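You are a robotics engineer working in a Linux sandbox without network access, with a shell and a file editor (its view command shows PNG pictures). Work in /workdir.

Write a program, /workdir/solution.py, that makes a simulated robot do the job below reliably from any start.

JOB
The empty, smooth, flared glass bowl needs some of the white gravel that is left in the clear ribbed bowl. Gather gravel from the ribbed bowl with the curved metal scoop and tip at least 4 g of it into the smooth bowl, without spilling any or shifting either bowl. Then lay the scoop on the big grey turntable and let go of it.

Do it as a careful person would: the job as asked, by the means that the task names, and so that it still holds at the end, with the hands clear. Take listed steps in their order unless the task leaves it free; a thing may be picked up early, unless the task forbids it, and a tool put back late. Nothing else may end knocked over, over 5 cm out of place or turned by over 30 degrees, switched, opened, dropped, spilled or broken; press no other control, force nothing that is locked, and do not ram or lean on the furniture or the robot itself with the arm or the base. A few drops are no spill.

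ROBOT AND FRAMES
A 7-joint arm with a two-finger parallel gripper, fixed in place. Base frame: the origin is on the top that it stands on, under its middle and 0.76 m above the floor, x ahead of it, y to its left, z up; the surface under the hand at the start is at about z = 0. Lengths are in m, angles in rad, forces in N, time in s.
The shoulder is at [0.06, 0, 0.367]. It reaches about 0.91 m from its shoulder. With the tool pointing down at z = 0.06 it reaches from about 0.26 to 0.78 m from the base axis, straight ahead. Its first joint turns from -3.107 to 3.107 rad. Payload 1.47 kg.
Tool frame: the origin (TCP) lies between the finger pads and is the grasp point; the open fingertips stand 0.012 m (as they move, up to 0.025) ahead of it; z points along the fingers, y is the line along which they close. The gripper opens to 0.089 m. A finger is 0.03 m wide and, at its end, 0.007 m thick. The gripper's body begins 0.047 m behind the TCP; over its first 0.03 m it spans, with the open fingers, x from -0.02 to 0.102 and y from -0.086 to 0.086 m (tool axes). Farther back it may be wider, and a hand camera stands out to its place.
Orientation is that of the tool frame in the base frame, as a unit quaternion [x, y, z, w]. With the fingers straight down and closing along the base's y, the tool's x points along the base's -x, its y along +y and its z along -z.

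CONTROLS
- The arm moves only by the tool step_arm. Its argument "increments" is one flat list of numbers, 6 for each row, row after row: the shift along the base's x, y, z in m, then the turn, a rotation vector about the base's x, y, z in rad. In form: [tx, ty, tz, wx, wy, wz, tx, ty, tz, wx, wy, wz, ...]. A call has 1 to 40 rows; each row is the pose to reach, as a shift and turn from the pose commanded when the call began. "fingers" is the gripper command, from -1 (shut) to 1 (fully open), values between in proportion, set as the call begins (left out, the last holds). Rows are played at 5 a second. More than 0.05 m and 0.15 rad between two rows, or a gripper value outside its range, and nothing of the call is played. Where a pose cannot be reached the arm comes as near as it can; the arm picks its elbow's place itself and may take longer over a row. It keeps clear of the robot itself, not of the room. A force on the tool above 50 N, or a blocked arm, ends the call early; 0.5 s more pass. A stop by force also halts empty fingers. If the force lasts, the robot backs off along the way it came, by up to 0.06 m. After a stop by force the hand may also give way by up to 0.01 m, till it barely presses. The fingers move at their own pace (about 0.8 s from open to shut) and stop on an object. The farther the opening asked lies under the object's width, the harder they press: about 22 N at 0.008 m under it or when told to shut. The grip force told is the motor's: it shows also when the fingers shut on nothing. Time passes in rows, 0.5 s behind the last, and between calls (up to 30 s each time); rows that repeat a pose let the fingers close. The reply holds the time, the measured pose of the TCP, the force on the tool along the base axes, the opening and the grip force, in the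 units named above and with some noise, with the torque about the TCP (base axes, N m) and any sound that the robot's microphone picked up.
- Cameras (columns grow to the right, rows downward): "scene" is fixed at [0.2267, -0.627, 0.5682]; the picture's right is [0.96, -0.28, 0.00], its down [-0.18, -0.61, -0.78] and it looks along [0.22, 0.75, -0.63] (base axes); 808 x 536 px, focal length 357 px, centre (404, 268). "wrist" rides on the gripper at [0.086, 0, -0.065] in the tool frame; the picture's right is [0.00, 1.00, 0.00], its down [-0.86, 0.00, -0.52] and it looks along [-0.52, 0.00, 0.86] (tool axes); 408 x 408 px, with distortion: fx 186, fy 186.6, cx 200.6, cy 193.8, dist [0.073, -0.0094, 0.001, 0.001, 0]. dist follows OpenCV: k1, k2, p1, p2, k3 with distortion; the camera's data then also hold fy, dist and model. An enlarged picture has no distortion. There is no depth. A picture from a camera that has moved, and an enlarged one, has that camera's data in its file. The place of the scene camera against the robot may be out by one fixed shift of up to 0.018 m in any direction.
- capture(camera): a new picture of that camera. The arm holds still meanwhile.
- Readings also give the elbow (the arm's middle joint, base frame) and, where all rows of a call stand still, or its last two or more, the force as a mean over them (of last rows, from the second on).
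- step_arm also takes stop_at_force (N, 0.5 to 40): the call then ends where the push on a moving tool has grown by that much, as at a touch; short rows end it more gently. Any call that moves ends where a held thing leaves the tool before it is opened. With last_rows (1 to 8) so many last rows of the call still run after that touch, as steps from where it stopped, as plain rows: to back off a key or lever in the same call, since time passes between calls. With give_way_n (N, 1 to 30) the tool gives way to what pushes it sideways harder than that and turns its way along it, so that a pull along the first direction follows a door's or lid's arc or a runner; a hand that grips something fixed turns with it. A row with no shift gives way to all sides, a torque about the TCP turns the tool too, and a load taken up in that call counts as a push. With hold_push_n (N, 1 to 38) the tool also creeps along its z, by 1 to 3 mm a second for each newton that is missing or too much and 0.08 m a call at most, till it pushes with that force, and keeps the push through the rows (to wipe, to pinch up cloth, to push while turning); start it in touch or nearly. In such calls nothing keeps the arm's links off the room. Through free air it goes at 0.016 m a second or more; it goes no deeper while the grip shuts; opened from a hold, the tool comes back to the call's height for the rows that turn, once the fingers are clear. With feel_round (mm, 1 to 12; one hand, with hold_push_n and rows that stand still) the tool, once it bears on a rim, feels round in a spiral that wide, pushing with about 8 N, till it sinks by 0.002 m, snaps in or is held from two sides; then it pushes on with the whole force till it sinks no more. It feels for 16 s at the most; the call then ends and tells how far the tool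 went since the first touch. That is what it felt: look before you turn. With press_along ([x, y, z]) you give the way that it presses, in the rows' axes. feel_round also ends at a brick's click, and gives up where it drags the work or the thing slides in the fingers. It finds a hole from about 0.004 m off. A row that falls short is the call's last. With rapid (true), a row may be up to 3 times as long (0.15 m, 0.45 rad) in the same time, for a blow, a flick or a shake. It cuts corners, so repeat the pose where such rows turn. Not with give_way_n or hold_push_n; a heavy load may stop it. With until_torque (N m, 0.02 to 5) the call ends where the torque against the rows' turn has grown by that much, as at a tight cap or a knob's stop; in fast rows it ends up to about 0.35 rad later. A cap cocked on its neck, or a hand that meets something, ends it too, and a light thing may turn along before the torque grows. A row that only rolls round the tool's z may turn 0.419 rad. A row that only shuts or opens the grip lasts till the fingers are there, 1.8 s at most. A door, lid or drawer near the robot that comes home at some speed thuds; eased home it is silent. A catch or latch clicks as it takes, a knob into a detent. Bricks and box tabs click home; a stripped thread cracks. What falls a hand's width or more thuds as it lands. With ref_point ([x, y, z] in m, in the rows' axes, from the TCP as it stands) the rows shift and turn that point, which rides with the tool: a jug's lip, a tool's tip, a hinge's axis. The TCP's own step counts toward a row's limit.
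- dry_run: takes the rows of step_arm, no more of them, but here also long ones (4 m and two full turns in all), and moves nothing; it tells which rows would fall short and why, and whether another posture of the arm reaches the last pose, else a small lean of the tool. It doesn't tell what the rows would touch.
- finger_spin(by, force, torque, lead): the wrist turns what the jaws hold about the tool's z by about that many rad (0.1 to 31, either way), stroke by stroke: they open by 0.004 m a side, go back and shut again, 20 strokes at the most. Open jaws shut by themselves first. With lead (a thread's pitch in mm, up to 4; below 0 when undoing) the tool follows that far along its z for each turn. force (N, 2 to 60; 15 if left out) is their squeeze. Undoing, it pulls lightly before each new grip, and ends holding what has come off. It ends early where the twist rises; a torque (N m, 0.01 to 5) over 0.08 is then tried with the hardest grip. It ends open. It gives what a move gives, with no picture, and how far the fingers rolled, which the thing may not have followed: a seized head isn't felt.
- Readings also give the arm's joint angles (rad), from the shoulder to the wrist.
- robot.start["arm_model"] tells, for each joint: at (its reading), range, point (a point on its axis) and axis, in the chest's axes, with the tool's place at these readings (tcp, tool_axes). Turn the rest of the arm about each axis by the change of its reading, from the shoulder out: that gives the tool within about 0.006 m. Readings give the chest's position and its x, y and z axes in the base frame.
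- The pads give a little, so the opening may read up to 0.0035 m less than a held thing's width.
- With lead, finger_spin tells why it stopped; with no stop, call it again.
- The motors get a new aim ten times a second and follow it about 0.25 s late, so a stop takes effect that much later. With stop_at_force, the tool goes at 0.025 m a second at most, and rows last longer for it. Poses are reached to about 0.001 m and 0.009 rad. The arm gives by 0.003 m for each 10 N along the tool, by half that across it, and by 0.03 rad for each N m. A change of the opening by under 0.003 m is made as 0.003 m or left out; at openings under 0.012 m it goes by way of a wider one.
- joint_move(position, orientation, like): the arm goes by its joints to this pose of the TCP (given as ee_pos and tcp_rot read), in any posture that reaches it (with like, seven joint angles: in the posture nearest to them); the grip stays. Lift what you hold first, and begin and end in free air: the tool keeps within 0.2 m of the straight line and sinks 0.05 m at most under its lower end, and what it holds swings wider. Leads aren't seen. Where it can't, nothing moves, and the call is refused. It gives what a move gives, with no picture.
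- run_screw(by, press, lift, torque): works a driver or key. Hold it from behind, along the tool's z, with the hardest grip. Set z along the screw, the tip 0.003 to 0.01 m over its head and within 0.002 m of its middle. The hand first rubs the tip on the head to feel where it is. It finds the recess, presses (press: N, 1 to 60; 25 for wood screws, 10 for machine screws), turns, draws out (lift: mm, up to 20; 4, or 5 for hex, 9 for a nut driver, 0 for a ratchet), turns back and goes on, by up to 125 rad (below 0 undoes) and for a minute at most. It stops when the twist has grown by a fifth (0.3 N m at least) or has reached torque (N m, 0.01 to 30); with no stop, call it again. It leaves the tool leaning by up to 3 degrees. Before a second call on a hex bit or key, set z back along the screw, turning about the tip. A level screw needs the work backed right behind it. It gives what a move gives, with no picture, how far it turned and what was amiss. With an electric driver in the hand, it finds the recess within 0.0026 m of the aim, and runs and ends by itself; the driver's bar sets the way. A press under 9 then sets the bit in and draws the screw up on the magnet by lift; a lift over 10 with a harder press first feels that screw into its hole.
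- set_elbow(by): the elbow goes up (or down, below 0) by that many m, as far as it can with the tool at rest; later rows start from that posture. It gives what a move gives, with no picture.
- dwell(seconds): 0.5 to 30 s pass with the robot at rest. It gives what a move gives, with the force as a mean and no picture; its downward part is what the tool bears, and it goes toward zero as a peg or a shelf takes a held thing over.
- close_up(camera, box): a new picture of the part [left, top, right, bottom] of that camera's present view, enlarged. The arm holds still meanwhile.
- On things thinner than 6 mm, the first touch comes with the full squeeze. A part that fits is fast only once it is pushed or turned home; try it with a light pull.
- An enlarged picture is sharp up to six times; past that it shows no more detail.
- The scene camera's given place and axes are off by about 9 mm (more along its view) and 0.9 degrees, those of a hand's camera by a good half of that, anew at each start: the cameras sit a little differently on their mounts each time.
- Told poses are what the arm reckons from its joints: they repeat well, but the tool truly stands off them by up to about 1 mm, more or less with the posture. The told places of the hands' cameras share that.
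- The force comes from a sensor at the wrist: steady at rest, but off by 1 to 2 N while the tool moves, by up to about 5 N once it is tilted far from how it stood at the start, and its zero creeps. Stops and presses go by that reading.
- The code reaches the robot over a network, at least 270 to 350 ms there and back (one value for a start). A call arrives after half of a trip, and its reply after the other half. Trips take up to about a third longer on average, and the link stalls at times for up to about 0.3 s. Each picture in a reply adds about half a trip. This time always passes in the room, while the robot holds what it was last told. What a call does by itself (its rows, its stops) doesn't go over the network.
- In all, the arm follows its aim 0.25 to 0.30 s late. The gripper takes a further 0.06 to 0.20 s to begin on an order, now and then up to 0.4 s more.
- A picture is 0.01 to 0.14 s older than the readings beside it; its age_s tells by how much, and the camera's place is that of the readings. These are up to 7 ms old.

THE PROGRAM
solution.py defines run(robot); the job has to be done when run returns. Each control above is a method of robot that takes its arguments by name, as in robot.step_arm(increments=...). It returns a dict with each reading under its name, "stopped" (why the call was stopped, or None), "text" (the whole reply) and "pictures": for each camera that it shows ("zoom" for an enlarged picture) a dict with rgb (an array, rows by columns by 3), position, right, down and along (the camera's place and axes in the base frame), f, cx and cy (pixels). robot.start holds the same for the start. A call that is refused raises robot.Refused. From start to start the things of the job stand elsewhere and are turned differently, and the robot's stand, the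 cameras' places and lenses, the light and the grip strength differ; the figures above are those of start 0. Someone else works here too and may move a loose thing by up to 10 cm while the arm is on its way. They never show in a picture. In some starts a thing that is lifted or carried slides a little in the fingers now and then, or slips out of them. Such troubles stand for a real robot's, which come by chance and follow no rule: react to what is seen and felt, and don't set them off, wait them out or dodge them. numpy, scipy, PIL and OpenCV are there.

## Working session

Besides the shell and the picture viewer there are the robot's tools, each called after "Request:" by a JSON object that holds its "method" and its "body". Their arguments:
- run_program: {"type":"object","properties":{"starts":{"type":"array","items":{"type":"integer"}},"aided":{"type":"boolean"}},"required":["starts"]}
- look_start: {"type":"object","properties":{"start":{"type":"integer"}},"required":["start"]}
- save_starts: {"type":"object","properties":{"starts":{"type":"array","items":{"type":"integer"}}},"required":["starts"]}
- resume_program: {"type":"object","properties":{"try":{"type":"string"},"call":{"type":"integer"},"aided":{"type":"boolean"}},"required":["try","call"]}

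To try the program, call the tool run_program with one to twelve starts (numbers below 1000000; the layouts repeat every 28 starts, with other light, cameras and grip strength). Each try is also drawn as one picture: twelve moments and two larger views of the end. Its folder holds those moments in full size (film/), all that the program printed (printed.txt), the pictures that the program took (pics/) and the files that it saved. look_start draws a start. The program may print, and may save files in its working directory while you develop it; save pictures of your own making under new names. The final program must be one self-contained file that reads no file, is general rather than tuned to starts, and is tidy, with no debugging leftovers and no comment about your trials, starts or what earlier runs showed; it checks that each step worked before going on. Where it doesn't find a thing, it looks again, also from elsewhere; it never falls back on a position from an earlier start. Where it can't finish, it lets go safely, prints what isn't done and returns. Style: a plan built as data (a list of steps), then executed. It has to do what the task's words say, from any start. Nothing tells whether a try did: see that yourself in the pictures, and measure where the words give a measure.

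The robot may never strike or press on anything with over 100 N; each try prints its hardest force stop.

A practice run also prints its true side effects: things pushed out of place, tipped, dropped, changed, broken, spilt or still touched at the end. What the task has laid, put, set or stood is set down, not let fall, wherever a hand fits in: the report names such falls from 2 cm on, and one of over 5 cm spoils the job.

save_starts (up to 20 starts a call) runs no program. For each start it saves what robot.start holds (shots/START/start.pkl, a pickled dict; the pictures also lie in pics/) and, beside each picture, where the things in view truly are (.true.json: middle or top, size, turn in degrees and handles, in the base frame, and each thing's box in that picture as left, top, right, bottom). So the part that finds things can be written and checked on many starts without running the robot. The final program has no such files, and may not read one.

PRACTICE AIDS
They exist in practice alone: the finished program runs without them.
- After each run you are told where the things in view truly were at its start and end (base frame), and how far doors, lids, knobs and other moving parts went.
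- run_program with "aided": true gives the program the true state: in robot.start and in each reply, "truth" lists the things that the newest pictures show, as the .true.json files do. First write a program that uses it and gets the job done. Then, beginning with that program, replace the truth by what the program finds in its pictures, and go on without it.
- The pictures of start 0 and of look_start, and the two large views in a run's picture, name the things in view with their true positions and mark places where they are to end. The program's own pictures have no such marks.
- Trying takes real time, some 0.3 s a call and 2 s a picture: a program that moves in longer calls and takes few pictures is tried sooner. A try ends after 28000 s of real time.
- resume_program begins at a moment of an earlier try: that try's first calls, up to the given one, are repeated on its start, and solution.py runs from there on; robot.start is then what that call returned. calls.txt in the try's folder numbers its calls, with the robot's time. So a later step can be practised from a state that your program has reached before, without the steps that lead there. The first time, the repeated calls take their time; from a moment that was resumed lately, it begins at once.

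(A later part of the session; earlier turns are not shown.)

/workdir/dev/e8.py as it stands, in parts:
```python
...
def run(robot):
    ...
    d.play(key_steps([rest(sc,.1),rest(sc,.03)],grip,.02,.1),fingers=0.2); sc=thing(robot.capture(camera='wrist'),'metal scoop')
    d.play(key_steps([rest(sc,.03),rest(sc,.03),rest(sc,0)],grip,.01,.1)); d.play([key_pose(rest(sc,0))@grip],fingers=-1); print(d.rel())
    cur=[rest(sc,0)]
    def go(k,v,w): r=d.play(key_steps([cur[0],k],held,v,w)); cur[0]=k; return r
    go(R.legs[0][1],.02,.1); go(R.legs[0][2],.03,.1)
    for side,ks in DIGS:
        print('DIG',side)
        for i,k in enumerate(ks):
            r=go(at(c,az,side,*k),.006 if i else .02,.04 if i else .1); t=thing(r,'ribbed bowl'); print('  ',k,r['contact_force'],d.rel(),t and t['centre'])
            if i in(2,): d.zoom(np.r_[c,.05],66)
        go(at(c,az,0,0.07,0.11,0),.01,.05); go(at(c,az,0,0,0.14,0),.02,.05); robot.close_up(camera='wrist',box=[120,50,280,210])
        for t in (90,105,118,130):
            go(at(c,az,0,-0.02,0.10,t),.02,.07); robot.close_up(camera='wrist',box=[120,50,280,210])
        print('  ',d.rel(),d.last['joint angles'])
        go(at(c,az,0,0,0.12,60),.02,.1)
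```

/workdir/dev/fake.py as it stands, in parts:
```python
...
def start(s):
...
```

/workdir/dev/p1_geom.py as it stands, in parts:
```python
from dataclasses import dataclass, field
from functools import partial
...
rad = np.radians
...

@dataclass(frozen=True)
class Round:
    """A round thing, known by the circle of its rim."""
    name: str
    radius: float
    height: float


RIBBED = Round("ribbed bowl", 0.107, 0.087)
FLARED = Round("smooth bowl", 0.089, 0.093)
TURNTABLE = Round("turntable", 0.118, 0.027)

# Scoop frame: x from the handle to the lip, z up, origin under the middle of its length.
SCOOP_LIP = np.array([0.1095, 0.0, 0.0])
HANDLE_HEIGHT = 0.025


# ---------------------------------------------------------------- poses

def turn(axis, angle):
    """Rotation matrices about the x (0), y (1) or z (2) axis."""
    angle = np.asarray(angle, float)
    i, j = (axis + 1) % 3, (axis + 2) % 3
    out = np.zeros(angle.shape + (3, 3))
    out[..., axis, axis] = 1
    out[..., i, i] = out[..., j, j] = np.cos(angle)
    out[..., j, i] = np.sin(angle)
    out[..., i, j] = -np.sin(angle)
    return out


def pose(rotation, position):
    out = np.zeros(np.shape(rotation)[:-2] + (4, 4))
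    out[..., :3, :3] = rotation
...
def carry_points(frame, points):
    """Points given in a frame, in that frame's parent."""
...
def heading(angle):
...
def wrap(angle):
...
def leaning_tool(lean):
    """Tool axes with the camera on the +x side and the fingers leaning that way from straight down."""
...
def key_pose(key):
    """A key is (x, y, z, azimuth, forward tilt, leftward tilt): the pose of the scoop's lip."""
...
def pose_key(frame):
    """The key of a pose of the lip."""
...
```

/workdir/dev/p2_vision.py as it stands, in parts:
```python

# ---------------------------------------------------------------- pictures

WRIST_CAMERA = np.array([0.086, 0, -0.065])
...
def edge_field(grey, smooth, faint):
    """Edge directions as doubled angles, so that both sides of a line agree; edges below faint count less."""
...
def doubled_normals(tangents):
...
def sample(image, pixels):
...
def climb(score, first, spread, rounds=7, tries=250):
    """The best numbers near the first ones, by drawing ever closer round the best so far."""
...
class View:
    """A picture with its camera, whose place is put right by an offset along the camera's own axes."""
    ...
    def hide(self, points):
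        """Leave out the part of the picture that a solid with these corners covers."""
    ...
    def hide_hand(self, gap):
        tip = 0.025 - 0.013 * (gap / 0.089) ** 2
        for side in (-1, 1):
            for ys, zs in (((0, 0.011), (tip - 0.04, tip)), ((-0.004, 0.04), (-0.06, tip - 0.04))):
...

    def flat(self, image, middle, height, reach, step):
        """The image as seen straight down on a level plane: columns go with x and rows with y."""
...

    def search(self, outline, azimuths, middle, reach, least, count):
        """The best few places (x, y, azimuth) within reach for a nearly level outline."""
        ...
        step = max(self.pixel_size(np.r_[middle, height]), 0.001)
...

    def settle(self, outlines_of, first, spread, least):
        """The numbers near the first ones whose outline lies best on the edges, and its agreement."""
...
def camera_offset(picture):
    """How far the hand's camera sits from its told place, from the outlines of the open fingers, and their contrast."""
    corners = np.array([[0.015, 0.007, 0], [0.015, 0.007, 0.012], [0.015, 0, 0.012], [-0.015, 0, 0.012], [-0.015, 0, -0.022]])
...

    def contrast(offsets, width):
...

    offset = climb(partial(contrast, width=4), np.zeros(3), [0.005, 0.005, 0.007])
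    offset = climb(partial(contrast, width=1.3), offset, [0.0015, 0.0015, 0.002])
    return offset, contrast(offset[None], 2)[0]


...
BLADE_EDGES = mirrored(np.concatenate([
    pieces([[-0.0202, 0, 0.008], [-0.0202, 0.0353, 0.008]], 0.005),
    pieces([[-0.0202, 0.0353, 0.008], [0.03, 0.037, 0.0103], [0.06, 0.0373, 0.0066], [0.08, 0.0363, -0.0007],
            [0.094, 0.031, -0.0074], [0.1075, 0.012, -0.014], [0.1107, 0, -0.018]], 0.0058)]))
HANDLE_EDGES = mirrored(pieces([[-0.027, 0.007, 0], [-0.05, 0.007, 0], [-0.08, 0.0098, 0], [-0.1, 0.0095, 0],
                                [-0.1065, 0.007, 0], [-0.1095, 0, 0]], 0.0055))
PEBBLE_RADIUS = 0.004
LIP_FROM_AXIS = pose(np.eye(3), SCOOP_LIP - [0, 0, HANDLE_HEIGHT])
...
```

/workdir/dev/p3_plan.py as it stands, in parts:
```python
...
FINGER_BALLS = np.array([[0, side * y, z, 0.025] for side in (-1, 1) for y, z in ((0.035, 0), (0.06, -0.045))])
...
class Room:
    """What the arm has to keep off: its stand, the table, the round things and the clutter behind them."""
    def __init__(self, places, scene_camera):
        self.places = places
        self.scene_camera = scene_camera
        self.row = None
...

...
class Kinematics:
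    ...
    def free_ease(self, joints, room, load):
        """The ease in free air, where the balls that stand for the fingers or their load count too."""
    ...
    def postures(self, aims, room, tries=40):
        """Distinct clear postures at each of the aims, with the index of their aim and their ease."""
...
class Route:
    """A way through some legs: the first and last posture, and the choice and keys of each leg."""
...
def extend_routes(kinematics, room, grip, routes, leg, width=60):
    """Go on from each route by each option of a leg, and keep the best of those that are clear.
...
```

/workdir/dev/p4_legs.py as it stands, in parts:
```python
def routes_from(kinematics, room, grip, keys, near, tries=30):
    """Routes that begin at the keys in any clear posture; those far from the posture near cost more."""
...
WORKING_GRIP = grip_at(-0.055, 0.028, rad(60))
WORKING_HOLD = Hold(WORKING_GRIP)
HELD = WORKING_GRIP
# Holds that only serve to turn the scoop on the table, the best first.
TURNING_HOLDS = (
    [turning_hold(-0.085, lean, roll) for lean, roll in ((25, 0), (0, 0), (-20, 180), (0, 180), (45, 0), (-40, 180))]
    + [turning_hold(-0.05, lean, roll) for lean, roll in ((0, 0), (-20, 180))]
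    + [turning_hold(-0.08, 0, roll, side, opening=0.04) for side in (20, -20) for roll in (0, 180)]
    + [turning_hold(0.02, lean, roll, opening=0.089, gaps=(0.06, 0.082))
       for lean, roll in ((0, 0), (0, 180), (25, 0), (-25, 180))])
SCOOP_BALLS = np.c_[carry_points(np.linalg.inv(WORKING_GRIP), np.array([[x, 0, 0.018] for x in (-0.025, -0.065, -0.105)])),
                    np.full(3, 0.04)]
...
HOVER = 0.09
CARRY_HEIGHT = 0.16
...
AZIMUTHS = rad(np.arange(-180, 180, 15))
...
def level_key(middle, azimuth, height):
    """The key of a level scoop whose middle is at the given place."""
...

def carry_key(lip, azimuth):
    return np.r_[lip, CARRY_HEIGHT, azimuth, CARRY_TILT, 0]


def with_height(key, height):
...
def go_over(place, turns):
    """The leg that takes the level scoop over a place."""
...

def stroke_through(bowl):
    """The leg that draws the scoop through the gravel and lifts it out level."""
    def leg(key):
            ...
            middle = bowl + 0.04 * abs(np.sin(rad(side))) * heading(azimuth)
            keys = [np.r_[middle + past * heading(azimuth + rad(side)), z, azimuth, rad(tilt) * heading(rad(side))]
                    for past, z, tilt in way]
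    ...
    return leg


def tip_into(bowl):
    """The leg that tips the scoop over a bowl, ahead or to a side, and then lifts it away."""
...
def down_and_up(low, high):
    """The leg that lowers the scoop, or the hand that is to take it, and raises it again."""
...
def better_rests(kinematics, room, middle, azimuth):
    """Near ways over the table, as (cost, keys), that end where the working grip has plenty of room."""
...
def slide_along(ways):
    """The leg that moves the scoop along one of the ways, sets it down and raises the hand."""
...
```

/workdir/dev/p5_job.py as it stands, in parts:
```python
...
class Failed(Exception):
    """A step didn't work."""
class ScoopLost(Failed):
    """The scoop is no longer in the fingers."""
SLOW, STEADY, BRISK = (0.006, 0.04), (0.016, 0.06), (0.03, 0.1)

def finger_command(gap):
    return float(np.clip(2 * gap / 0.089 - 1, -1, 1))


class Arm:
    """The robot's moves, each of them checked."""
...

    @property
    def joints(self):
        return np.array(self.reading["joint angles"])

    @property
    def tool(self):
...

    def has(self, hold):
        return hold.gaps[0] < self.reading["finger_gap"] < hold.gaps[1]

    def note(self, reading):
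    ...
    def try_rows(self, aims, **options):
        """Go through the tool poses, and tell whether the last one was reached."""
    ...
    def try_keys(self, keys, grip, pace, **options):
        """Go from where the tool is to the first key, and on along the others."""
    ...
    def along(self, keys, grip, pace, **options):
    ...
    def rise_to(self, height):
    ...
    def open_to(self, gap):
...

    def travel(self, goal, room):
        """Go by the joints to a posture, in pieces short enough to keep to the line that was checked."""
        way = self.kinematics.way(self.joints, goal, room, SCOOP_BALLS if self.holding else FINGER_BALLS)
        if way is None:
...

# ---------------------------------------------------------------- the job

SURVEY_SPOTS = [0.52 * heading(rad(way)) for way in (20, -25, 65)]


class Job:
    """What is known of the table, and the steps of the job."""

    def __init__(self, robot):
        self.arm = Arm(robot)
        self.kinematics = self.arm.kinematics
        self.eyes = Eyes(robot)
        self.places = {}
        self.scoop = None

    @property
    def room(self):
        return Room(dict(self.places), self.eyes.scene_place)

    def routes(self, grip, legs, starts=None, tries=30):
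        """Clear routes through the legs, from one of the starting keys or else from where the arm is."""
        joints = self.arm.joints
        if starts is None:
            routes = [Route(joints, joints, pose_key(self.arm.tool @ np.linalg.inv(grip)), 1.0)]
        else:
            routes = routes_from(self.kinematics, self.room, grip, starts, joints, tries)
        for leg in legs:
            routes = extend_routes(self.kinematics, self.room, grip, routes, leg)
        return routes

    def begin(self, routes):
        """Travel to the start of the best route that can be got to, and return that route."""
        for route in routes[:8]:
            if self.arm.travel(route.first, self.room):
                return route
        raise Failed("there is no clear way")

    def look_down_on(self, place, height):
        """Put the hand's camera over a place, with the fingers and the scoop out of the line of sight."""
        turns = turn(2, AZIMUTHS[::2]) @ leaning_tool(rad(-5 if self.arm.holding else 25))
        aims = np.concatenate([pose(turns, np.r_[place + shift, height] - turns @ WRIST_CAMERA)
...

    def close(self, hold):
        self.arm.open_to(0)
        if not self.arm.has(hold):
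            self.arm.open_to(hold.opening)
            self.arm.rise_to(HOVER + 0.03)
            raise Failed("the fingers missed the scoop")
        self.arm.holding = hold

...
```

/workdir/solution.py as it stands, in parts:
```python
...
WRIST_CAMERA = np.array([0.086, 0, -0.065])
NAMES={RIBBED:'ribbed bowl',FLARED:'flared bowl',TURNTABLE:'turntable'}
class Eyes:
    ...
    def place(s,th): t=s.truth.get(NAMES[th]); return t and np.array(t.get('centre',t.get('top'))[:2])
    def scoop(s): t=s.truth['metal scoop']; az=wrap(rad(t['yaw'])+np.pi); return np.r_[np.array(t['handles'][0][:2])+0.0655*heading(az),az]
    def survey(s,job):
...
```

View /tmp/s1.png

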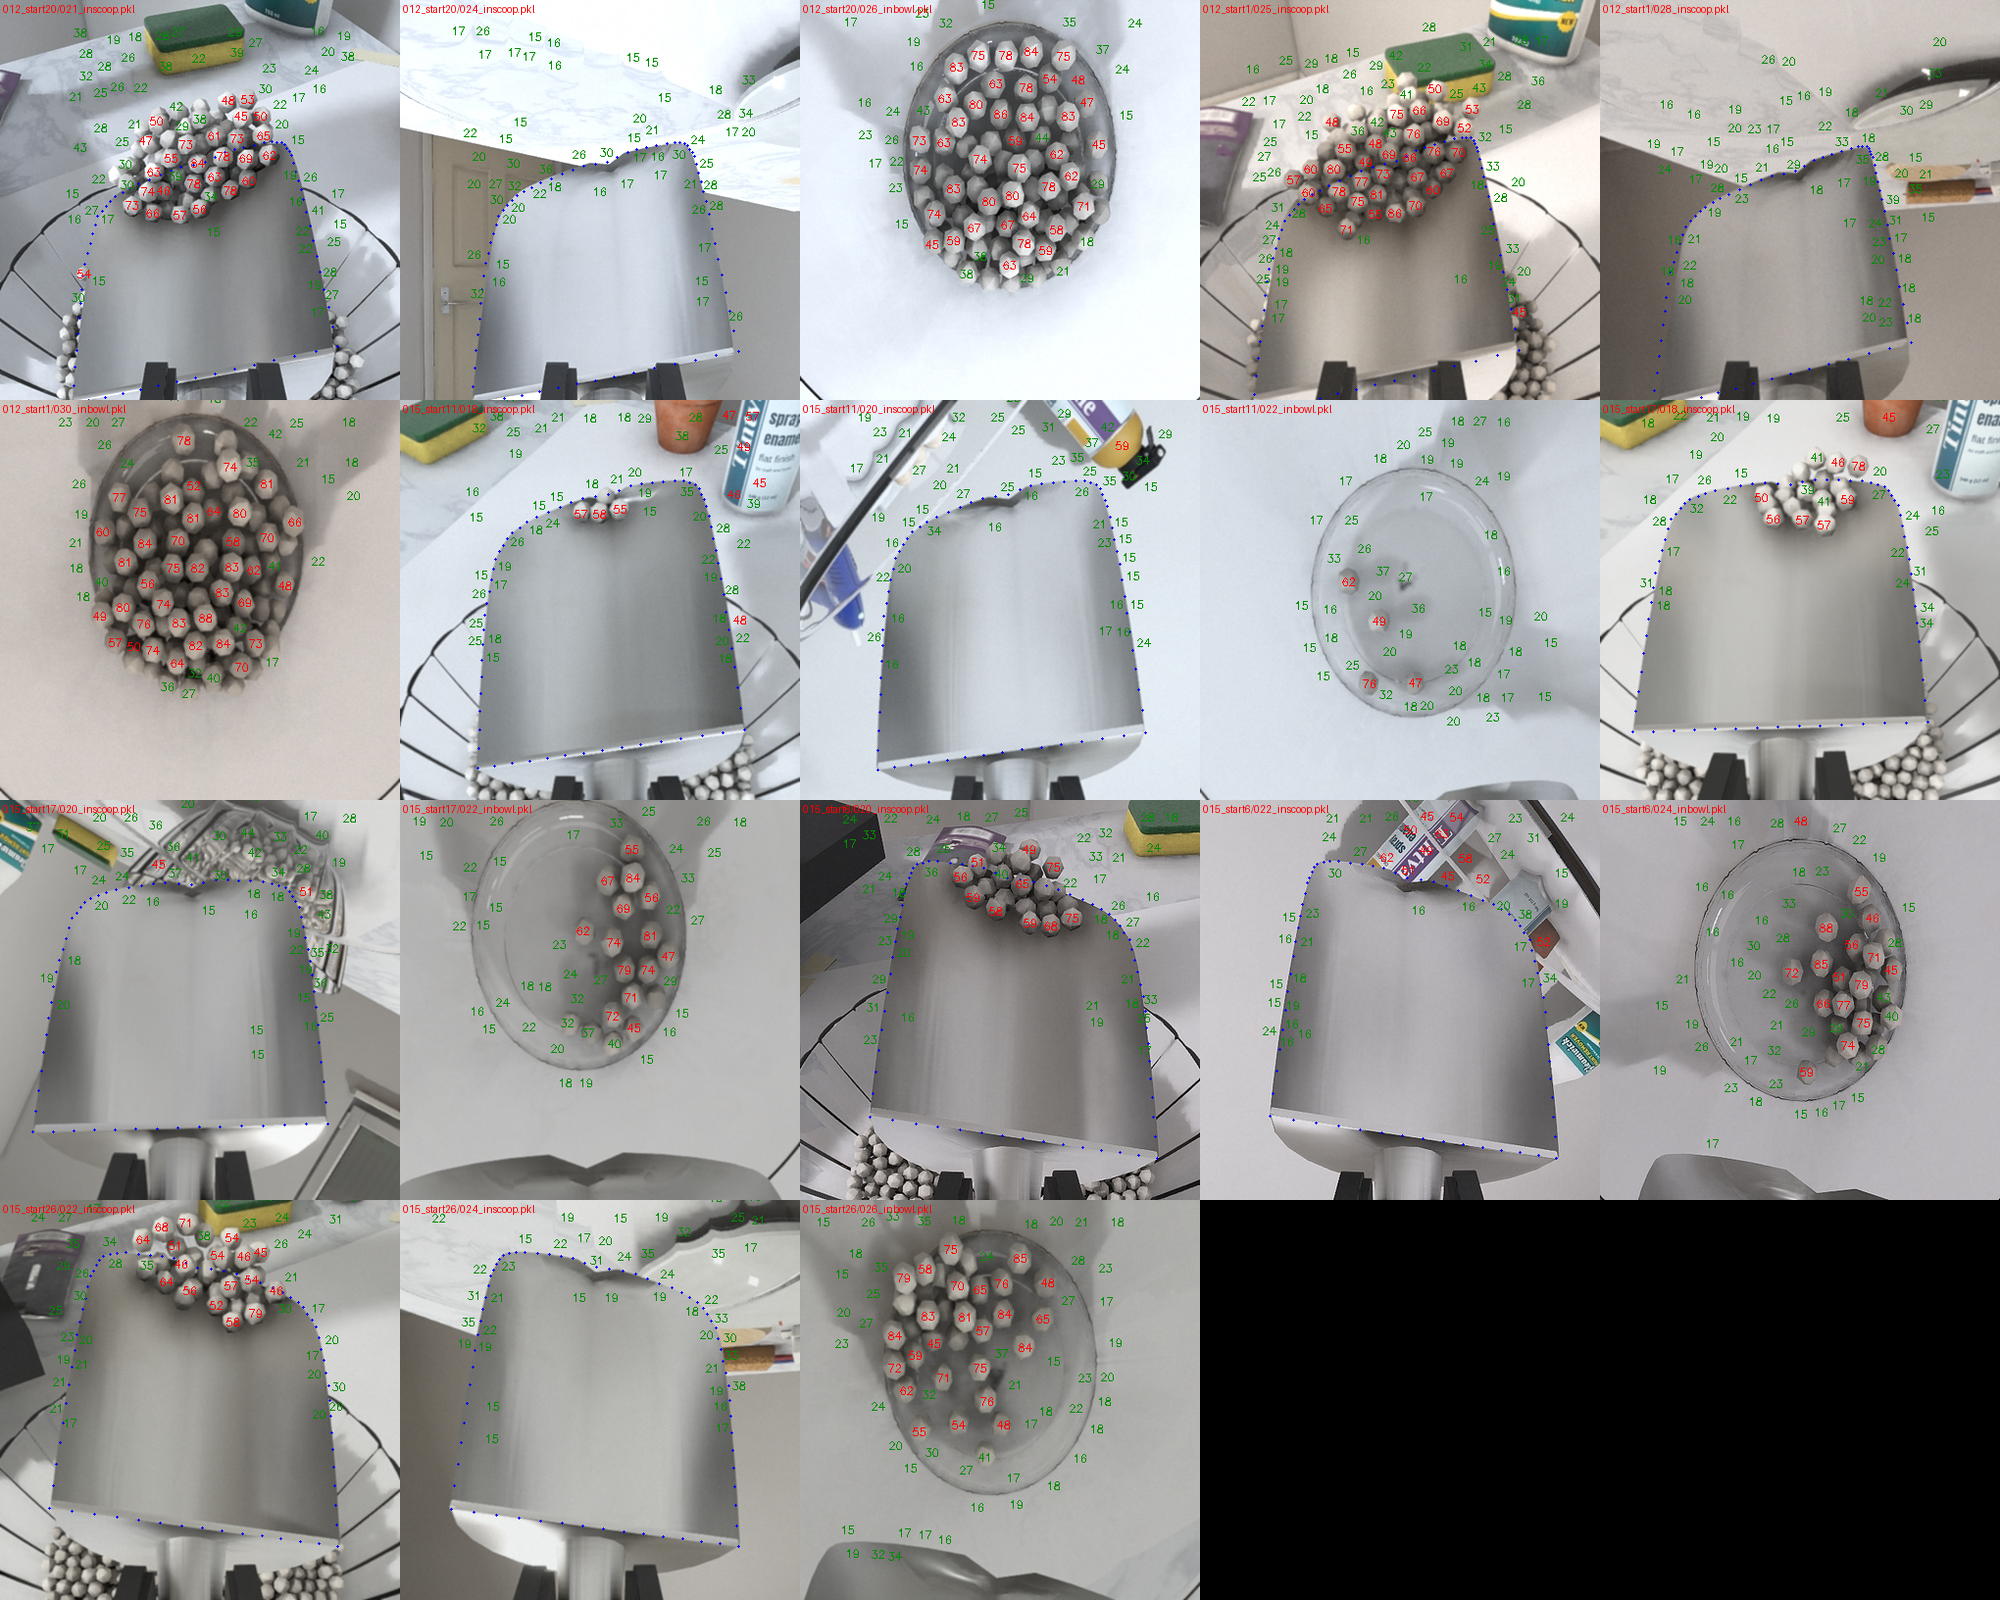

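```bash
cd /workdir; cp dev/p5_job.py dev/p5_old.py; cp dev/p2_vision.py dev/p2_old.py; python3 - <<'E'
s=open('dev/p1_geom.py').read()
a=s.index('@dataclass(frozen=True)\nclass Round'); b=s.index('# Scoop frame')
s=s[:a]+'''@dataclass(frozen=True)
class Thing:
    """A thing's size, the agreement from which its outline counts as seen, and how grainy its middle looks."""
    name: str
    radius: float
    height: float
    sure: float
    grain: tuple = None


RIBBED = Thing("ribbed bowl", 0.107, 0.087, 0.55, (0.06, 1.0))
FLARED = Thing("smooth bowl", 0.089, 0.093, 0.8, (0.0, 0.04))
TURNTABLE = Thing("turntable", 0.118, 0.027, 0.7, (0.0, 0.015))
SCOOP = Thing("scoop", 0.11, 0.035, 0.72)
THINGS = (RIBBED, TURNTABLE, FLARED, SCOOP)

PEBBLE_RADIUS = 0.004
PEBBLE_GRAMS = 0.85
WANTED_GRAMS = 4.0

'''+s[b:]
s=s.replace('from dataclasses import dataclass, field','from dataclasses import dataclass').replace('    return out\n\n\n\ndef pose_key','    return out\n\n\ndef pose_key')
open('dev/p1_geom.py','w').write(s+'\n')

s=open('dev/p3_plan.py').read()
s=s.replace("        self.places = places\n","        self.places = {thing: place for thing, place in places.items() if thing is not SCOOP}\n")
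open('dev/p3_plan.py','w').write(s)

s=open('dev/p4_legs.py').read()
s=s.replace('HELD = WORKING_GRIP\n','')
s=s.replace('def stroke_through(bowl):','def stroke_through(bowl, deeper):').replace('heading(azimuth + rad(side)), z, azimuth,','heading(azimuth + rad(side)), z - deeper, azimuth,')
open('dev/p4_legs.py','w').write(s+'\n')

s=open('dev/p2_vision.py').read()
s=s.replace("    def search(self, outline","""    def share_seen(self, outline):
        return sample(self.clear, self.pixels(outline.mean(-2)[None])).mean()

    def search(self, outline""")
s=s.replace('''from the outlines of the open fingers, and their contrast."""''','''from the outlines of the open fingers."""''')
s=s.replace('''    offset = climb(partial(contrast, width=1.3), offset, [0.0015, 0.0015, 0.002])
    return offset, contrast(offset[None], 2)[0]''','''    return climb(partial(contrast, width=1.3), offset, [0.0015, 0.0015, 0.002])''')
a=s.index('PEBBLE_RADIUS = ')
s=s[:a]+'''BLADE_FLOOR = np.array([[-0.0202, 0.03, -0.012], [-0.0202, 0, -0.025], [-0.0202, -0.03, -0.012]])
LIP_FROM_AXIS = pose(np.eye(3), SCOOP_LIP - [0, 0, HANDLE_HEIGHT])
BLADE_BOX = [110, 60, 290, 240]


def rolled(angle):
    return pose(turn(0, angle), np.zeros(3))


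def edges_of(thing, floor, trials):
    """The edges of a thing that rests at (x, y, azimuth, roll) on a top of this height."""
    if thing is SCOOP:
        axis = pose(turn(2, trials[:, 2]), np.c_[trials[:, :2], np.full(len(trials), floor + HANDLE_HEIGHT)])[:, None]
        return np.concatenate([carry_points(axis @ rolled(trials[:, None, 3]), BLADE_EDGES),
                               carry_points(axis, HANDLE_EDGES)], 1)
    ring = np.c_[thing.radius * heading(np.linspace(0, 2 * np.pi, 73)), np.full(73, thing.height)]
    return np.stack([ring[:-1], ring[1:]], 1) + np.c_[trials[:, :2], np.zeros(len(trials))][:, None, None]


def outline_at(thing, place, floor=0.0):
    return edges_of(thing, floor, np.pad(place, (0, 4 - len(place)))[None])[0]


def locate(view, thing, middle, reach, least, floor=0.0):
    """Likely places of a thing, each with its agreement, the best first. The scoop's place includes its azimuth."""
    if thing is SCOOP:
        azimuths, spread, numbers = rad(np.arange(0, 360, 6)), [0.007, 0.007, 0.06, 0.12], 3
    else:
        azimuths, spread, numbers = [0.0], [0.003, 0.003], 2
    rough = view.search(outline_at(thing, np.zeros(2), floor), azimuths, middle, reach, least, count=5)
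    found = [view.settle(partial(edges_of, thing, floor), np.r_[first, 0][:len(spread)], spread, least) for first in rough]
    return sorted(((place[:numbers], agreement) for place, agreement in found), key=lambda one: -one[1])


def graininess(view, place):
    """How grainy the middle of a round thing looks; not a number if it is out of sight."""
    grey, clear = (view.flat(image, place, 0.03, 0.06, 0.002) for image in (view.grey, view.clear))
    clear = cv2.erode(clear, np.ones((9, 9))) > 0.99
    grain = np.abs(cv2.GaussianBlur(grey, (0, 0), 0.6) - cv2.GaussianBlur(grey, (0, 0), 2.5))
    return np.median(grain[clear]) if clear.mean() > 0.25 else np.nan


def axis_in_tool(trials):
    """The handle's axis in the tool frame, for a scoop that has slid by (ahead, left, droop, yaw, roll) in the grip."""
    pivot = np.array([-0.08, 0, 0])
    swing = turn(2, trials[:, 3]) @ turn(1, trials[:, 2])
    slide = pose(swing, pivot - swing @ pivot + np.c_[trials[:, :2], np.zeros(len(trials))])
    return np.linalg.inv(LIP_FROM_AXIS @ WORKING_GRIP) @ slide @ rolled(trials[:, 4])


def find_slide(view):
    """How the scoop has slid in the working grip, and the agreement."""
    def edges(trials):
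        return carry_points((view.tool @ axis_in_tool(trials))[:, None], BLADE_EDGES)
    found = [view.settle(edges, [0, 0, droop, 0, roll], [0.003, 0.001, 0.04, 0.025, 0.12], 0.6)
             for droop in (0, 0.12) for roll in (-0.25, 0, 0.25)]
    return max(found, key=lambda one: one[1])


def find_pebbles(view, middle, reach):
    """Where round outlines of a pebble's size show, on the plane through the middle that faces the camera."""
    step, ring = 0.0004, np.arange(-16, 17)
    sight = (middle - view.position) / np.linalg.norm(middle - view.position)
    across = np.cross(view.axes[1], sight) / np.linalg.norm(np.cross(view.axes[1], sight))
    ticks = np.arange(-reach, reach, step)
    points = middle + ticks[None, :, None] * across + ticks[:, None, None] * np.cross(sight, across)
    pixels = view.pixels(points)
    field = edge_field(sample(view.grey, pixels), 1.0, 0.008) * cv2.erode(sample(view.clear, pixels), np.ones((7, 7)))[..., None]
    x, y = np.meshgrid(ring, ring)
    weight = np.exp(-0.5 * (np.hypot(x, y) - PEBBLE_RADIUS / step) ** 2)
    stamp = doubled_normals(np.dstack([-y, x])) * (weight / weight.sum())[..., None]
    score = sum(cv2.filter2D(field[..., i], -1, stamp[..., i]) for i in (0, 1))
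    peaks = score == cv2.dilate(score, cv2.getStructuringElement(cv2.MORPH_ELLIPSE, (29, 29)))
    return points[peaks & (score > 0.45)]


class Eyes:
    """What the hand's camera tells from where it is."""

    def __init__(self, arm):
        self.arm = arm
        pictures = arm.robot.start["pictures"]
        self.scene_camera = np.array(pictures["scene"]["position"])
        self.size = np.array(np.shape(pictures["wrist"]["rgb"])[1::-1])
        self.offset = camera_offset(pictures["wrist"])
        self.slide = np.zeros(5)

    def view(self, part=None):
        """A new picture, or an enlarged part of it, with the hand left out."""
        if part is None:
            picture = self.arm.robot.capture(camera="wrist")["pictures"]["wrist"]
        else:
            picture = self.arm.robot.close_up(camera="wrist", box=part)["pictures"]["zoom"]
        view = View(picture, self.offset)
        view.hide_hand(self.arm.reading["finger_gap"])
        return view

    def axis(self, view):
        return view.tool @ axis_in_tool(self.slide[None])[0]

    def table_view(self, part=None):
        """The same, with a held scoop left out too."""
        view = self.view(part)
        if self.arm.holding:
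            for points in (np.vstack([BLADE_EDGES[:, 0], BLADE_FLOOR]), HANDLE_EDGES[:, 0]):
                view.hide(carry_points(self.axis(view), points))
        return view

    def close_view(self, view, middle, reach):
        """An enlarged picture of what a view shows round a point."""
        pixels = view.pixels(middle + np.c_[reach * heading(AZIMUTHS), np.zeros(len(AZIMUTHS))])
        half = int(np.clip(np.ptp(pixels, axis=0).max() / 2, 34, self.size.min() / 2))
        centre = np.clip((pixels.min(0) + pixels.max(0)) / 2, half, self.size - half).astype(int)
        return self.table_view(np.r_[centre - half, centre + half].tolist())

    def identify(self, view, thing, floor_at):
        """The place of a thing anywhere in a view, once an enlarged picture bears it out; else None."""
        least = 0.5 if self.arm.holding else 0.75
        guesses = [place for place, agreement in locate(view, thing, view.position[:2], 0.6, least)
                   if agreement > 0.75 * thing.sure and (thing is not RIBBED or graininess(view, place) > 0.025)
                   and (thing not in (FLARED, TURNTABLE) or graininess(view, place) < 0.04)]
        for guess in guesses[:3]:
            floor = floor_at(guess) if thing is SCOOP else 0.0
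            close = self.close_view(view, np.r_[guess[:2], floor + thing.height], thing.radius + 0.035)
            for place, agreement in locate(close, thing, guess[:2], 0.04, least + 0.05, floor)[:1]:
                if agreement > thing.sure and (not thing.grain or thing.grain[0] <= graininess(close, place) < thing.grain[1]):
                    return place
        return None

    def follow(self, view, thing, before, floor=0.0):
        """The place of a thing near where it was, of which a part may be hidden; None if it isn't seen."""
        found = [(agreement + 0.1 * (np.linalg.norm(place[:2] - before[:2]) < 0.02), agreement, place)
                 for place, agreement in locate(view, thing, before[:2], 0.13, 0.5 if thing is SCOOP else 0.3, floor)]
        _, agreement, place = max(found, key=lambda one: one[0], default=(0, 0, None))
        return place if agreement > min(0.85 * thing.sure, 0.6) else None

    def study_blade(self):
        """Measure how the scoop sits in the grip; the number of pebbles that show in it, or None if it isn't seen."""
        view = self.view(BLADE_BOX)
        slide, agreement = find_slide(view)
        if agreement < 0.45:
            return None
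        self.slide = slide
        rim = cv2.convexHull(view.pixels(carry_points(self.axis(view), BLADE_EDGES[:, 0])).astype(np.float32))
        pebbles = find_pebbles(view, carry_points(self.axis(view), np.array([[0.085, 0, -0.015]]))[0], 0.06)
        return sum(cv2.pointPolygonTest(rim, pixel.tolist(), True) > 2 for pixel in view.pixels(pebbles))

    def count_pebbles(self, view, bowl):
        """How many pebbles show on the floor of the smooth bowl."""
        middle = np.r_[bowl, 0.012]
        pebbles = find_pebbles(self.close_view(view, middle, 0.065), middle, 0.06)
        return int((np.linalg.norm(pebbles - middle, axis=1) < 0.047).sum())
'''
open('dev/p2_vision.py','w').write(s)

s=open('dev/p5_old.py').read()
a=s.index('# ---------------------------------------------------------------- the job')
s=s[:a]+'''# ---------------------------------------------------------------- the job

# A look is (the place looked at, the camera's height, the ways that it may face).
SURVEY = ([(0.62 * heading(way), 0.56, way + rad([0, 20, -20])) for way in rad([20, -25, 65])]
          + [(far * heading(rad(way)), 0.56, AZIMUTHS[::2])
             for far, way in ((0.75, 45), (0.75, 0), (0.42, 40), (0.42, -45), (0.45, 90), (0.42, 0), (0.75, 80))])
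CARRY_TURNS = np.arange(-120, 121, 20)
CLEAR_HEIGHT = 0.26


class Job:
    """What is known of the table, and the steps of the job."""

    def __init__(self, robot):
        self.arm = Arm(robot)
        self.kinematics = self.arm.kinematics
        self.eyes = Eyes(self.arm)
        self.places = {}
        self.sought = set(THINGS)
        self.strokes = 0
        self.loaded = False
        self.grams = 0.0

    # What is known

    @property
    def room(self):
        return Room(self.places, self.eyes.scene_camera)

    @property
    def served(self):
        """Whether the smooth bowl holds enough, with a margin for pebbles miscounted."""
        return self.grams >= 1.5 * WANTED_GRAMS

    @property
    def laid(self):
        return (not self.arm.holding and SCOOP not in self.sought
                and np.linalg.norm(self.places[SCOOP][:2] - self.places[TURNTABLE]) < 0.05)

    @property
    def needs_scoop(self):
        return not self.arm.holding and not (self.served and self.laid)

    def floor_at(self, place):
        on_turntable = TURNTABLE in self.places and np.linalg.norm(place[:2] - self.places[TURNTABLE]) < TURNTABLE.radius
        return TURNTABLE.height if on_turntable else 0.0

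    def scoop_key(self, height, ahead=0.0):
        scoop = self.places[SCOOP]
        return level_key(scoop[:2] + ahead * heading(scoop[2]), scoop[2], self.floor_at(scoop) + height)

    def grip(self, roll=1.0):
        """The tool's pose in the lip's frame as the scoop now sits, with this share of its roll."""
        return np.linalg.inv(axis_in_tool(self.eyes.slide[None] * [1, 1, 1, 1, roll])[0] @ LIP_FROM_AXIS)

    # Getting about

    def routes(self, grip, legs, starts=None, tries=30):
        """Clear routes through the legs, from one of the starting keys or else from where the arm is."""
        joints = self.arm.joints
        if starts is None:
            routes = [Route(joints, joints, pose_key(self.arm.tool @ np.linalg.inv(grip)), 1.0)]
        else:
            routes = routes_from(self.kinematics, self.room, grip, starts, joints, tries)
        for leg in legs:
            routes = extend_routes(self.kinematics, self.room, grip, routes, leg)
        return routes

    def begin(self, routes):
        """Travel to the start of the best route that can be got to, and return that route."""
        for route in routes[:8]:
            if self.arm.travel(route.first, self.room):
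                return route
        raise Failed("there is no clear way")

    def look_at(self, place, height=0.42, ways=AZIMUTHS[::2]):
        """Point the hand's camera down at a place, with the fingers and a held scoop out of the line of sight."""
        way, back = (part.ravel() for part in np.meshgrid(ways, [0, 0.1, 0.2]))
        turns = turn(2, way) @ leaning_tool(rad(-5 if self.arm.holding else 25) + np.arctan2(back, height))
        cameras = np.c_[place[:2] - back[:, None] * heading(way), np.full(len(way), height)]
        joints, which, _ = self.kinematics.postures(pose(turns, cameras - turns @ WRIST_CAMERA), self.room, 12)
        ease = self.kinematics.free_ease(joints, self.room, self.arm.load)
        worth = np.minimum(ease, 0.8) - 0.1 * np.linalg.norm(joints - self.arm.joints, axis=1) - 2 * back[which]
        return any(self.arm.travel(joints[i], self.room) for i in np.argsort(-worth)[:6] if ease[i] > 0)

    # Looking

    def see(self, thing, view, leeway=np.inf):
        """Bring a thing's place up to date. It is a failure if it is gone, or has moved by more than the leeway."""
        before = self.places[thing]
        place = self.eyes.follow(view, thing, before, self.floor_at(before) if thing is SCOOP else 0.0)
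        if place is None:
            self.sought.add(thing)
            raise Failed(f"the {thing.name} isn't seen where it was")
        self.places[thing] = place
        if np.linalg.norm(place[:2] - before[:2]) + 0.1 * np.abs(wrap(place[2:] - before[2:])).sum() > leeway:
            if not self.loaded:
                self.sought.add(thing)
            raise Failed(f"the {thing.name} has moved")

    def see_from_above(self, thing):
        if not self.look_at(self.places[thing]):
            raise Failed(f"the {thing.name} can't be looked at")
        view = self.eyes.table_view()
        self.see(thing, view)
        return view

    def see_blade(self):
        """See how the scoop sits in the grip, and tell how many pebbles show in it."""
        pebbles = self.eyes.study_blade()
        if pebbles is None:
            raise Failed("the scoop doesn't sit in the grip as it should")
        return pebbles

    def find_things(self):
        """Look for what is sought: first where it was last seen, then all over the table."""
        self.arm.rise_to(CLEAR_HEIGHT if self.places else 0.4)
        again = [(self.places[thing], 0.48) for thing in THINGS if thing in self.sought and thing in self.places]
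        for look in again + SURVEY:
            if self.sought and self.look_at(*look):
                view = self.eyes.table_view()
                for thing in THINGS:
                    place = self.eyes.identify(view, thing, self.floor_at) if thing in self.sought else None
                    if place is not None:
                        self.places[thing] = place
                        self.sought.remove(thing)
        if self.sought:
            raise Failed("not seen: " + ", ".join(thing.name for thing in THINGS if thing in self.sought))

    # Taking the scoop

    def reach_for_scoop(self, hold, height=0.0, ahead=0.0):
        """From over the scoop, bring the open fingers down round it, looking on the way."""
        for level, opening in ((0.04, OPEN), (height, hold.opening)):
            view = self.eyes.view()
            scoop = self.places[SCOOP]
            if view.share_seen(outline_at(SCOOP, scoop, self.floor_at(scoop))) > 0.5:
                self.see(SCOOP, view, leeway=0.025)
            self.arm.along([self.scoop_key(level, ahead)], hold.grip, STEADY, stop_at_force=8, fingers=finger_command(opening))

    def taking_routes(self):
        floor = self.floor_at(self.places[SCOOP])
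        return self.routes(WORKING_GRIP, [down_and_up(floor, CARRY_HEIGHT)], [self.scoop_key(HOVER)], tries=100)

    def present_scoop(self):
        """If the working hold has no room where the scoop lies, turn and shift the scoop on the table."""
        scoop = self.places[SCOOP]
        if self.floor_at(scoop) or any(route.ease > 0.35 for route in self.taking_routes()):
            return
        legs = [down_and_up(0, 0.006), slide_along(better_rests(self.kinematics, self.room, scoop[:2], scoop[2]))]
        ways = [(route.worth - 0.06 * i, i, route) for i, hold in enumerate(TURNING_HOLDS)
                for route in self.routes(hold.grip, legs, [self.scoop_key(HOVER)])[:1]]
        if not ways:
            return
        _, i, route = max(ways)
        hold, keys = TURNING_HOLDS[i], self.begin([route]).legs[1]
        self.reach_for_scoop(hold)
        self.arm.close(hold)
        self.arm.along(keys[1:-1], hold.grip, STEADY)
        self.places[SCOOP] = scoop_place(keys[-1])
        self.arm.open_to(hold.opening)
        self.arm.along(keys[-1:], hold.grip, BRISK)
        self.arm.open_to(OPEN)

    def take_scoop(self):
        """Take the handle at its bulge: the fingertips first nudge the blade's back wall, to be sure of that place."""
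        self.begin(self.taking_routes())
        self.reach_for_scoop(WORKING_HOLD, height=0.003, ahead=-0.004)
        self.arm.open_to(0.032)
        self.arm.try_keys([self.scoop_key(0.003, ahead=0.010)], WORKING_GRIP, SLOW, stop_at_force=8)
        self.arm.along([self.scoop_key(0.003, ahead=0.005), self.scoop_key(0, ahead=0.005)], WORKING_GRIP, SLOW)
        self.arm.close(WORKING_HOLD)
        self.arm.along([self.scoop_key(0.015, ahead=0.005)], WORKING_GRIP, SLOW)
        if self.eyes.study_blade() is None or abs(self.eyes.slide[2]) > rad(8):
            self.arm.try_keys([self.scoop_key(0, ahead=0.005)], WORKING_GRIP, SLOW, stop_at_force=4)
            self.arm.open_to(WORKING_HOLD.opening)
            raise Failed("the scoop sits badly in the fingers")
        self.arm.rise_to(CARRY_HEIGHT + 0.04)

    # Moving the gravel

    def gravel_routes(self, starts=None):
        deeper = 0.004 * min(self.strokes, 2)
        legs = [stroke_through(self.places[RIBBED], deeper), go_over(self.places[FLARED], CARRY_TURNS), tip_into(self.places[FLARED])]
        return self.routes(self.grip(), legs, starts)

    def gather(self):
        """Draw the scoop through the top of the gravel, gently enough to leave the bowl in its place."""
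        self.begin(self.gravel_routes([carry_key(self.places[RIBBED], way) for way in AZIMUTHS]))
        self.see_blade()
        self.see(RIBBED, self.eyes.table_view(), leeway=0.025)
        keys, grip = self.begin(self.gravel_routes()).legs[0], self.grip()
        self.arm.along(keys[:2], grip, STEADY)
        self.see(RIBBED, self.eyes.table_view(), leeway=0.02)
        self.strokes += 1
        for i in range(1, len(keys) - 3):
            self.arm.along(keys[i:i + 2], grip, SLOW, stop_at_force=7)
        self.arm.along(keys[-3:], grip, SLOW)
        if self.see_blade() < 2:
            raise Failed("the scoop came up with too little gravel")
        self.loaded = True

    def tip_over(self, bowl):
        """Carry the gravel level to a bowl, and tip it in from just over the rim."""
        route = self.begin(self.routes(self.grip(), [go_over(self.places[bowl], CARRY_TURNS), tip_into(self.places[bowl])]))
        self.arm.along(route.legs[0], self.grip(), STEADY)
        self.see_blade()
        self.see(bowl, self.eyes.table_view(), leeway=0.025)
        keys, grip = self.begin(self.routes(self.grip(), [tip_into(self.places[bowl])])).legs[0], self.grip()
        self.arm.along(keys[:3], grip, STEADY)
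        self.eyes.table_view()
        self.arm.along(keys[2:4], grip, STEADY)
        self.loaded = False
        self.arm.along(keys[3:5], grip, SLOW)
        for _ in range(3):
            self.arm.note(self.arm.robot.dwell(seconds=1.0))
            if not self.eyes.study_blade():
                break
            self.arm.try_rows([key_pose(with_height(keys[4], keys[4, 2] + up)) @ grip for up in (0.015, 0, 0.015, 0, 0)])
        self.arm.along(keys[4:], grip, STEADY)

    def tip(self):
        self.tip_over(FLARED)

    def tip_back(self):
        self.tip_over(RIBBED)

    def measure(self):
        view = self.see_from_above(FLARED)
        self.grams = PEBBLE_GRAMS * self.eyes.count_pebbles(view, self.places[FLARED])
        if not self.served:
            raise Failed(f"only about {self.grams:.0f} g show in the smooth bowl")

    # Putting the scoop down

    def set_down(self, middle, ways):
        """Lower the level scoop till it touches, open the fingers and draw the hand up."""
        floor = self.floor_at(middle)
        starts = [level_key(middle, way, floor + 0.11) for way in ways]
        key = self.begin(self.routes(self.grip(roll=0), [down_and_up(floor, floor + 0.11)], starts)).legs[0][0]
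        self.arm.along([with_height(key, floor + 0.05)], self.grip(roll=0), STEADY)
        self.eyes.study_blade()
        grip = self.grip(roll=0)
        self.arm.try_keys([with_height(key, floor + 0.02), with_height(key, floor - 0.005)], grip, SLOW, stop_at_force=3)
        if (self.arm.tool @ np.linalg.inv(grip))[2, 3] > floor + 0.012:
            raise Failed("the scoop met something on the way down")
        self.places[SCOOP] = scoop_place(key)
        self.arm.open_to(0.06)
        self.arm.rise_to(CLEAR_HEIGHT)
        self.arm.open_to(OPEN)

    def lay_scoop(self):
        self.see_from_above(TURNTABLE)
        self.set_down(self.places[TURNTABLE], AZIMUTHS)

    def check_scoop(self):
        self.see_from_above(SCOOP)
        if not self.laid:
            raise Failed("the scoop doesn't lie on the turntable")

    # When something has gone wrong

    def recover(self, trouble):
        """Draw the hand up. Unless it has the scoop in the working hold, open it and count the scoop as lost."""
        if isinstance(trouble, ScoopLost):
            self.places[SCOOP] = np.r_[self.arm.tool[:2, 3], 0]
        if self.arm.holding is not WORKING_HOLD:
            self.arm.open_to(max(self.arm.reading["finger_gap"] + 0.01, 0.05))
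            self.loaded = False
            self.sought.add(SCOOP)
        self.arm.rise_to(CLEAR_HEIGHT)
        if not self.arm.holding:
            self.arm.open_to(OPEN)

    def put_back(self):
        self.set_down(self.places[SCOOP][:2], self.places[SCOOP][2:])


@dataclass(frozen=True)
class Step:
    aim: str
    action: callable
    needed: callable = lambda job: True


PLAN = [
    Step("tip the gravel back, to be free to look round", Job.tip_back, lambda job: job.loaded and job.sought),
    Step("find the things", Job.find_things, lambda job: job.sought),
    Step("turn the scoop to the hand", Job.present_scoop, lambda job: job.needs_scoop),
    Step("take the scoop", Job.take_scoop, lambda job: job.needs_scoop),
    Step("gather gravel from the ribbed bowl", Job.gather, lambda job: not job.served and not job.loaded),
    Step("tip the gravel into the smooth bowl", Job.tip, lambda job: job.loaded),
    Step("see that the smooth bowl holds enough", Job.measure, lambda job: not job.served),
    Step("lay the scoop on the turntable", Job.lay_scoop, lambda job: job.arm.holding),
    Step("see that the scoop lies on the turntable", Job.check_scoop),
]
GIVING_UP = [
    Step("tip the gravel back", Job.tip_back, lambda job: job.loaded),
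    Step("lay the scoop on the turntable", Job.lay_scoop, lambda job: job.arm.holding),
    Step("put the scoop back on the table", Job.put_back, lambda job: job.arm.holding),
]
ROUNDS = 12


def carry_out(job, steps):
    """Do the steps that are still needed, in their order, and tell whether all of them worked."""
    refused = job.arm.robot.Refused
    for step in steps:
        try:
            if step.needed(job):
                step.action(job)
        except (Failed, refused) as trouble:
            print(f"Could not {step.aim}: {trouble}.")
            try:
                job.recover(trouble)
            except (Failed, refused):
                job.recover(ScoopLost())
            return False
    return True


def run(robot):
    job = Job(robot)
    if any(carry_out(job, PLAN) for _ in range(ROUNDS)):
        print(f"Done: at least {job.grams:.0f} g of gravel show in the smooth bowl, and the scoop lies on the turntable.")
        return
    for step in GIVING_UP:
        carry_out(job, [step])
    if not job.served:
        print(f"Not done: only about {job.grams:.0f} g of gravel were seen in the smooth bowl.")
    if not job.laid:
        print("Not done: the scoop has not been seen to lie on the turntable.")
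'''
s=s.replace('''def finger_command(gap):
    return float(np.clip(2 * gap / 0.089 - 1, -1, 1))''','''def finger_command(gap):
    return float(np.clip(2 * gap / OPEN - 1, -1, 1))''')
s=s.replace('''    def has(self, hold):''','''    @property
    def load(self):
        return SCOOP_BALLS if self.holding else FINGER_BALLS

    def has(self, hold):''')
s=s.replace('room, SCOOP_BALLS if self.holding else FINGER_BALLS)','room, self.load)')
s=s.replace('''    def travel(self, goal''','''    def close(self, hold):
        self.open_to(0)
        if not self.has(hold):
            raise Failed("the fingers missed the scoop")
        self.holding = hold

    def travel(self, goal''')
open('dev/p5_job.py','w').write(s)
s=open('dev/p4_legs.py').read()
s=s.replace('@dataclass(frozen=True)\nclass Hold','OPEN = 0.089\n\n\n@dataclass(frozen=True)\nclass Hold').replace('opening=0.089','opening=OPEN')
s=s.replace('def carry_key','''def scoop_place(key):
    return np.r_[key[:2] - SCOOP_LIP[0] * heading(key[3]), key[3]]


def carry_key''')
open('dev/p4_legs.py','w').write(s)
s=open('dev/p2_vision.py').read()
s=s.replace('(gap / 0.089)','(gap / OPEN)')
open('dev/p2_vision.py','w').write(s)
E
cat > dev/rec.py <<'E'


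# ---- development recorder
import pickle as _pk, time as _tm
_NAMES={RIBBED:'ribbed bowl',FLARED:'flared bowl',TURNTABLE:'turntable',SCOOP:'metal scoop'}
class _Proxy:
    def __init__(s,r):
        s.r=r; s.start=r.start; s.Refused=r.Refused; s.n=0; s.known={}; s.tag='start'; s.job=None; s.t=0; s.keep(r.start)
    def keep(s,r):
        for t in r.get('truth') or []:
            o=s.known.get(t['name']); s.known[t['name']]=t
            if o and t['name'] in('ribbed bowl','flared bowl','turntable'):
                d=np.linalg.norm(np.subtract(o.get('centre',o.get('top')),t.get('centre',t.get('top'))))
                if d>.004: print('   !! %s moved %d mm at t=%s'%(t['name'],d*1e3,r.get('time_s')))
        if r.get('pictures'):
            s.n+=1; d={k:v for k,v in r.items() if k!='truth'}; d['known']=dict(s.known); d['tag']=s.tag
            if s.job: d.update(gap=s.job.arm.reading['finger_gap'],holding=bool(s.job.arm.holding),slide=s.job.eyes.slide,offset=s.job.eyes.offset,places={t.name:p for t,p in s.job.places.items()})
            _pk.dump(d,open(f'{s.n:03d}_{s.tag}.pkl','wb'))
        if r.get('stopped'): print('   stop:',str(r['stopped'])[:90],r.get('contact_force'),'t',r.get('time_s'))
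        if any(w in r.get('text','') for w in('thud','sound','heard','clatter')) and s.tag!='start': print('   SOUND',[l[:150] for l in r['text'].split('\n') if any(w in l for w in('thud','sound','heard','clatter'))])
        s.t=r.get('time_s',s.t); return r
    def __getattr__(s,k):
        f=getattr(s.r,k); return lambda **kw: s.keep(f(**kw))
    def true(s,th):
        t=s.known.get(_NAMES[th])
        if not t: return None
        if th is SCOOP: az=wrap(rad(t['yaw'])+np.pi); return np.r_[np.array(t['handles'][0][:2])+0.0655*heading(az),az]
        return np.array(t.get('centre',t.get('top'))[:2])
_P=[None]
def _err(th,p):
    t=_P[0].true(th)
    return '%s'%np.round(p,3) if t is None else '%d'%(np.linalg.norm(p[:2]-t[:2])*1e3)+('/%d'%np.degrees(wrap(p[2]-t[2])) if th is SCOOP else '')
_locate=locate
def locate(view,thing,middle,reach,least,floor=0.0):
    F=_locate(view,thing,middle,reach,least,floor)
    print('      #%d %s r%.2f'%(_P[0].n,thing.name[:6],reach),' '.join('[%s a%.2f v%.2f%s]'%(_err(thing,p),a,view.share_seen(outline_at(thing,p,floor)),' g%.3f'%graininess(view,p) if thing.grain else '') for p,a in F[:3]))
    return F
_find_slide=find_slide
def find_slide(view):
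    s,a=_find_slide(view); print('      #%d slide'%_P[0].n,(s*[1e3,1e3,57.3,57.3,57.3]).round(1),'a%.2f'%a,'gap',_P[0].job.arm.reading['finger_gap']); return s,a
def _spy(cls,name):
    f=getattr(cls,name)
    def g(*a,**k):
        r=f(*a,**k); print('      %s ->'%name,r); return r
    setattr(cls,name,g)
_spy(Eyes,'study_blade'); _spy(Eyes,'count_pebbles')
_init=Job.__init__
def _i(self,robot): _init(self,robot); robot.job=self
Job.__init__=_i
_close=Arm.close
def _c(self,hold):
    try: _close(self,hold)
    finally: print('      close',[i for i,h in enumerate(TURNING_HOLDS) if h is hold],self.reading['finger_gap'])
Arm.close=_c
_begin=Job.begin
def _b(self,routes):
    r=_begin(self,routes)
    if _P[0].tag in('gather','tip'): print('      route ease %.2f'%r.ease,[np.degrees(l[min(2,len(l)-1),3:]).round().tolist() for l in r.legs])
    return r
Job.begin=_b
def _wrapstep(st):
    def act(job):
        _P[0].tag=st.action.__name__.replace('_',''); print('%s t=%s'%(_P[0].tag,_P[0].t)); st.action(job)
    return Step(st.aim,act,st.needed)
PLAN=[_wrapstep(s) for s in PLAN]; GIVING_UP=[_wrapstep(s) for s in GIVING_UP]
_run=run
def run(robot):
    _P[0]=_Proxy(robot); _run(_P[0]); print('end t=',_P[0].t)
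E
cat > dev/build.sh <<'E'
#!/bin/bash
cd /workdir/dev; cat p1_geom.py p3_plan.py p4_legs.py p2_vision.py p5_job.py "$@" > ../solution.py; python3 -m py_compile ../solution.py && wc -l ../solution.py
E
chmod +x dev/build.sh; echo 'PLAN=PLAN[:2]' > dev/only_survey.py; dev/build.sh rec.py only_survey.py; cat dev/fake.py | head -50
```

```text
1333 ../solution.py
import pickle,json,sys
def start(s):
    d=pickle.load(open(f'shots/{s}/start.pkl','rb')); t={}
    for c in ('wrist','scene'):
        for x in json.load(open(f'shots/{s}/pics/000_{c}.true.json'))['things']: t[x['name']]=x
    d['truth']=list(t.values()); return d
```

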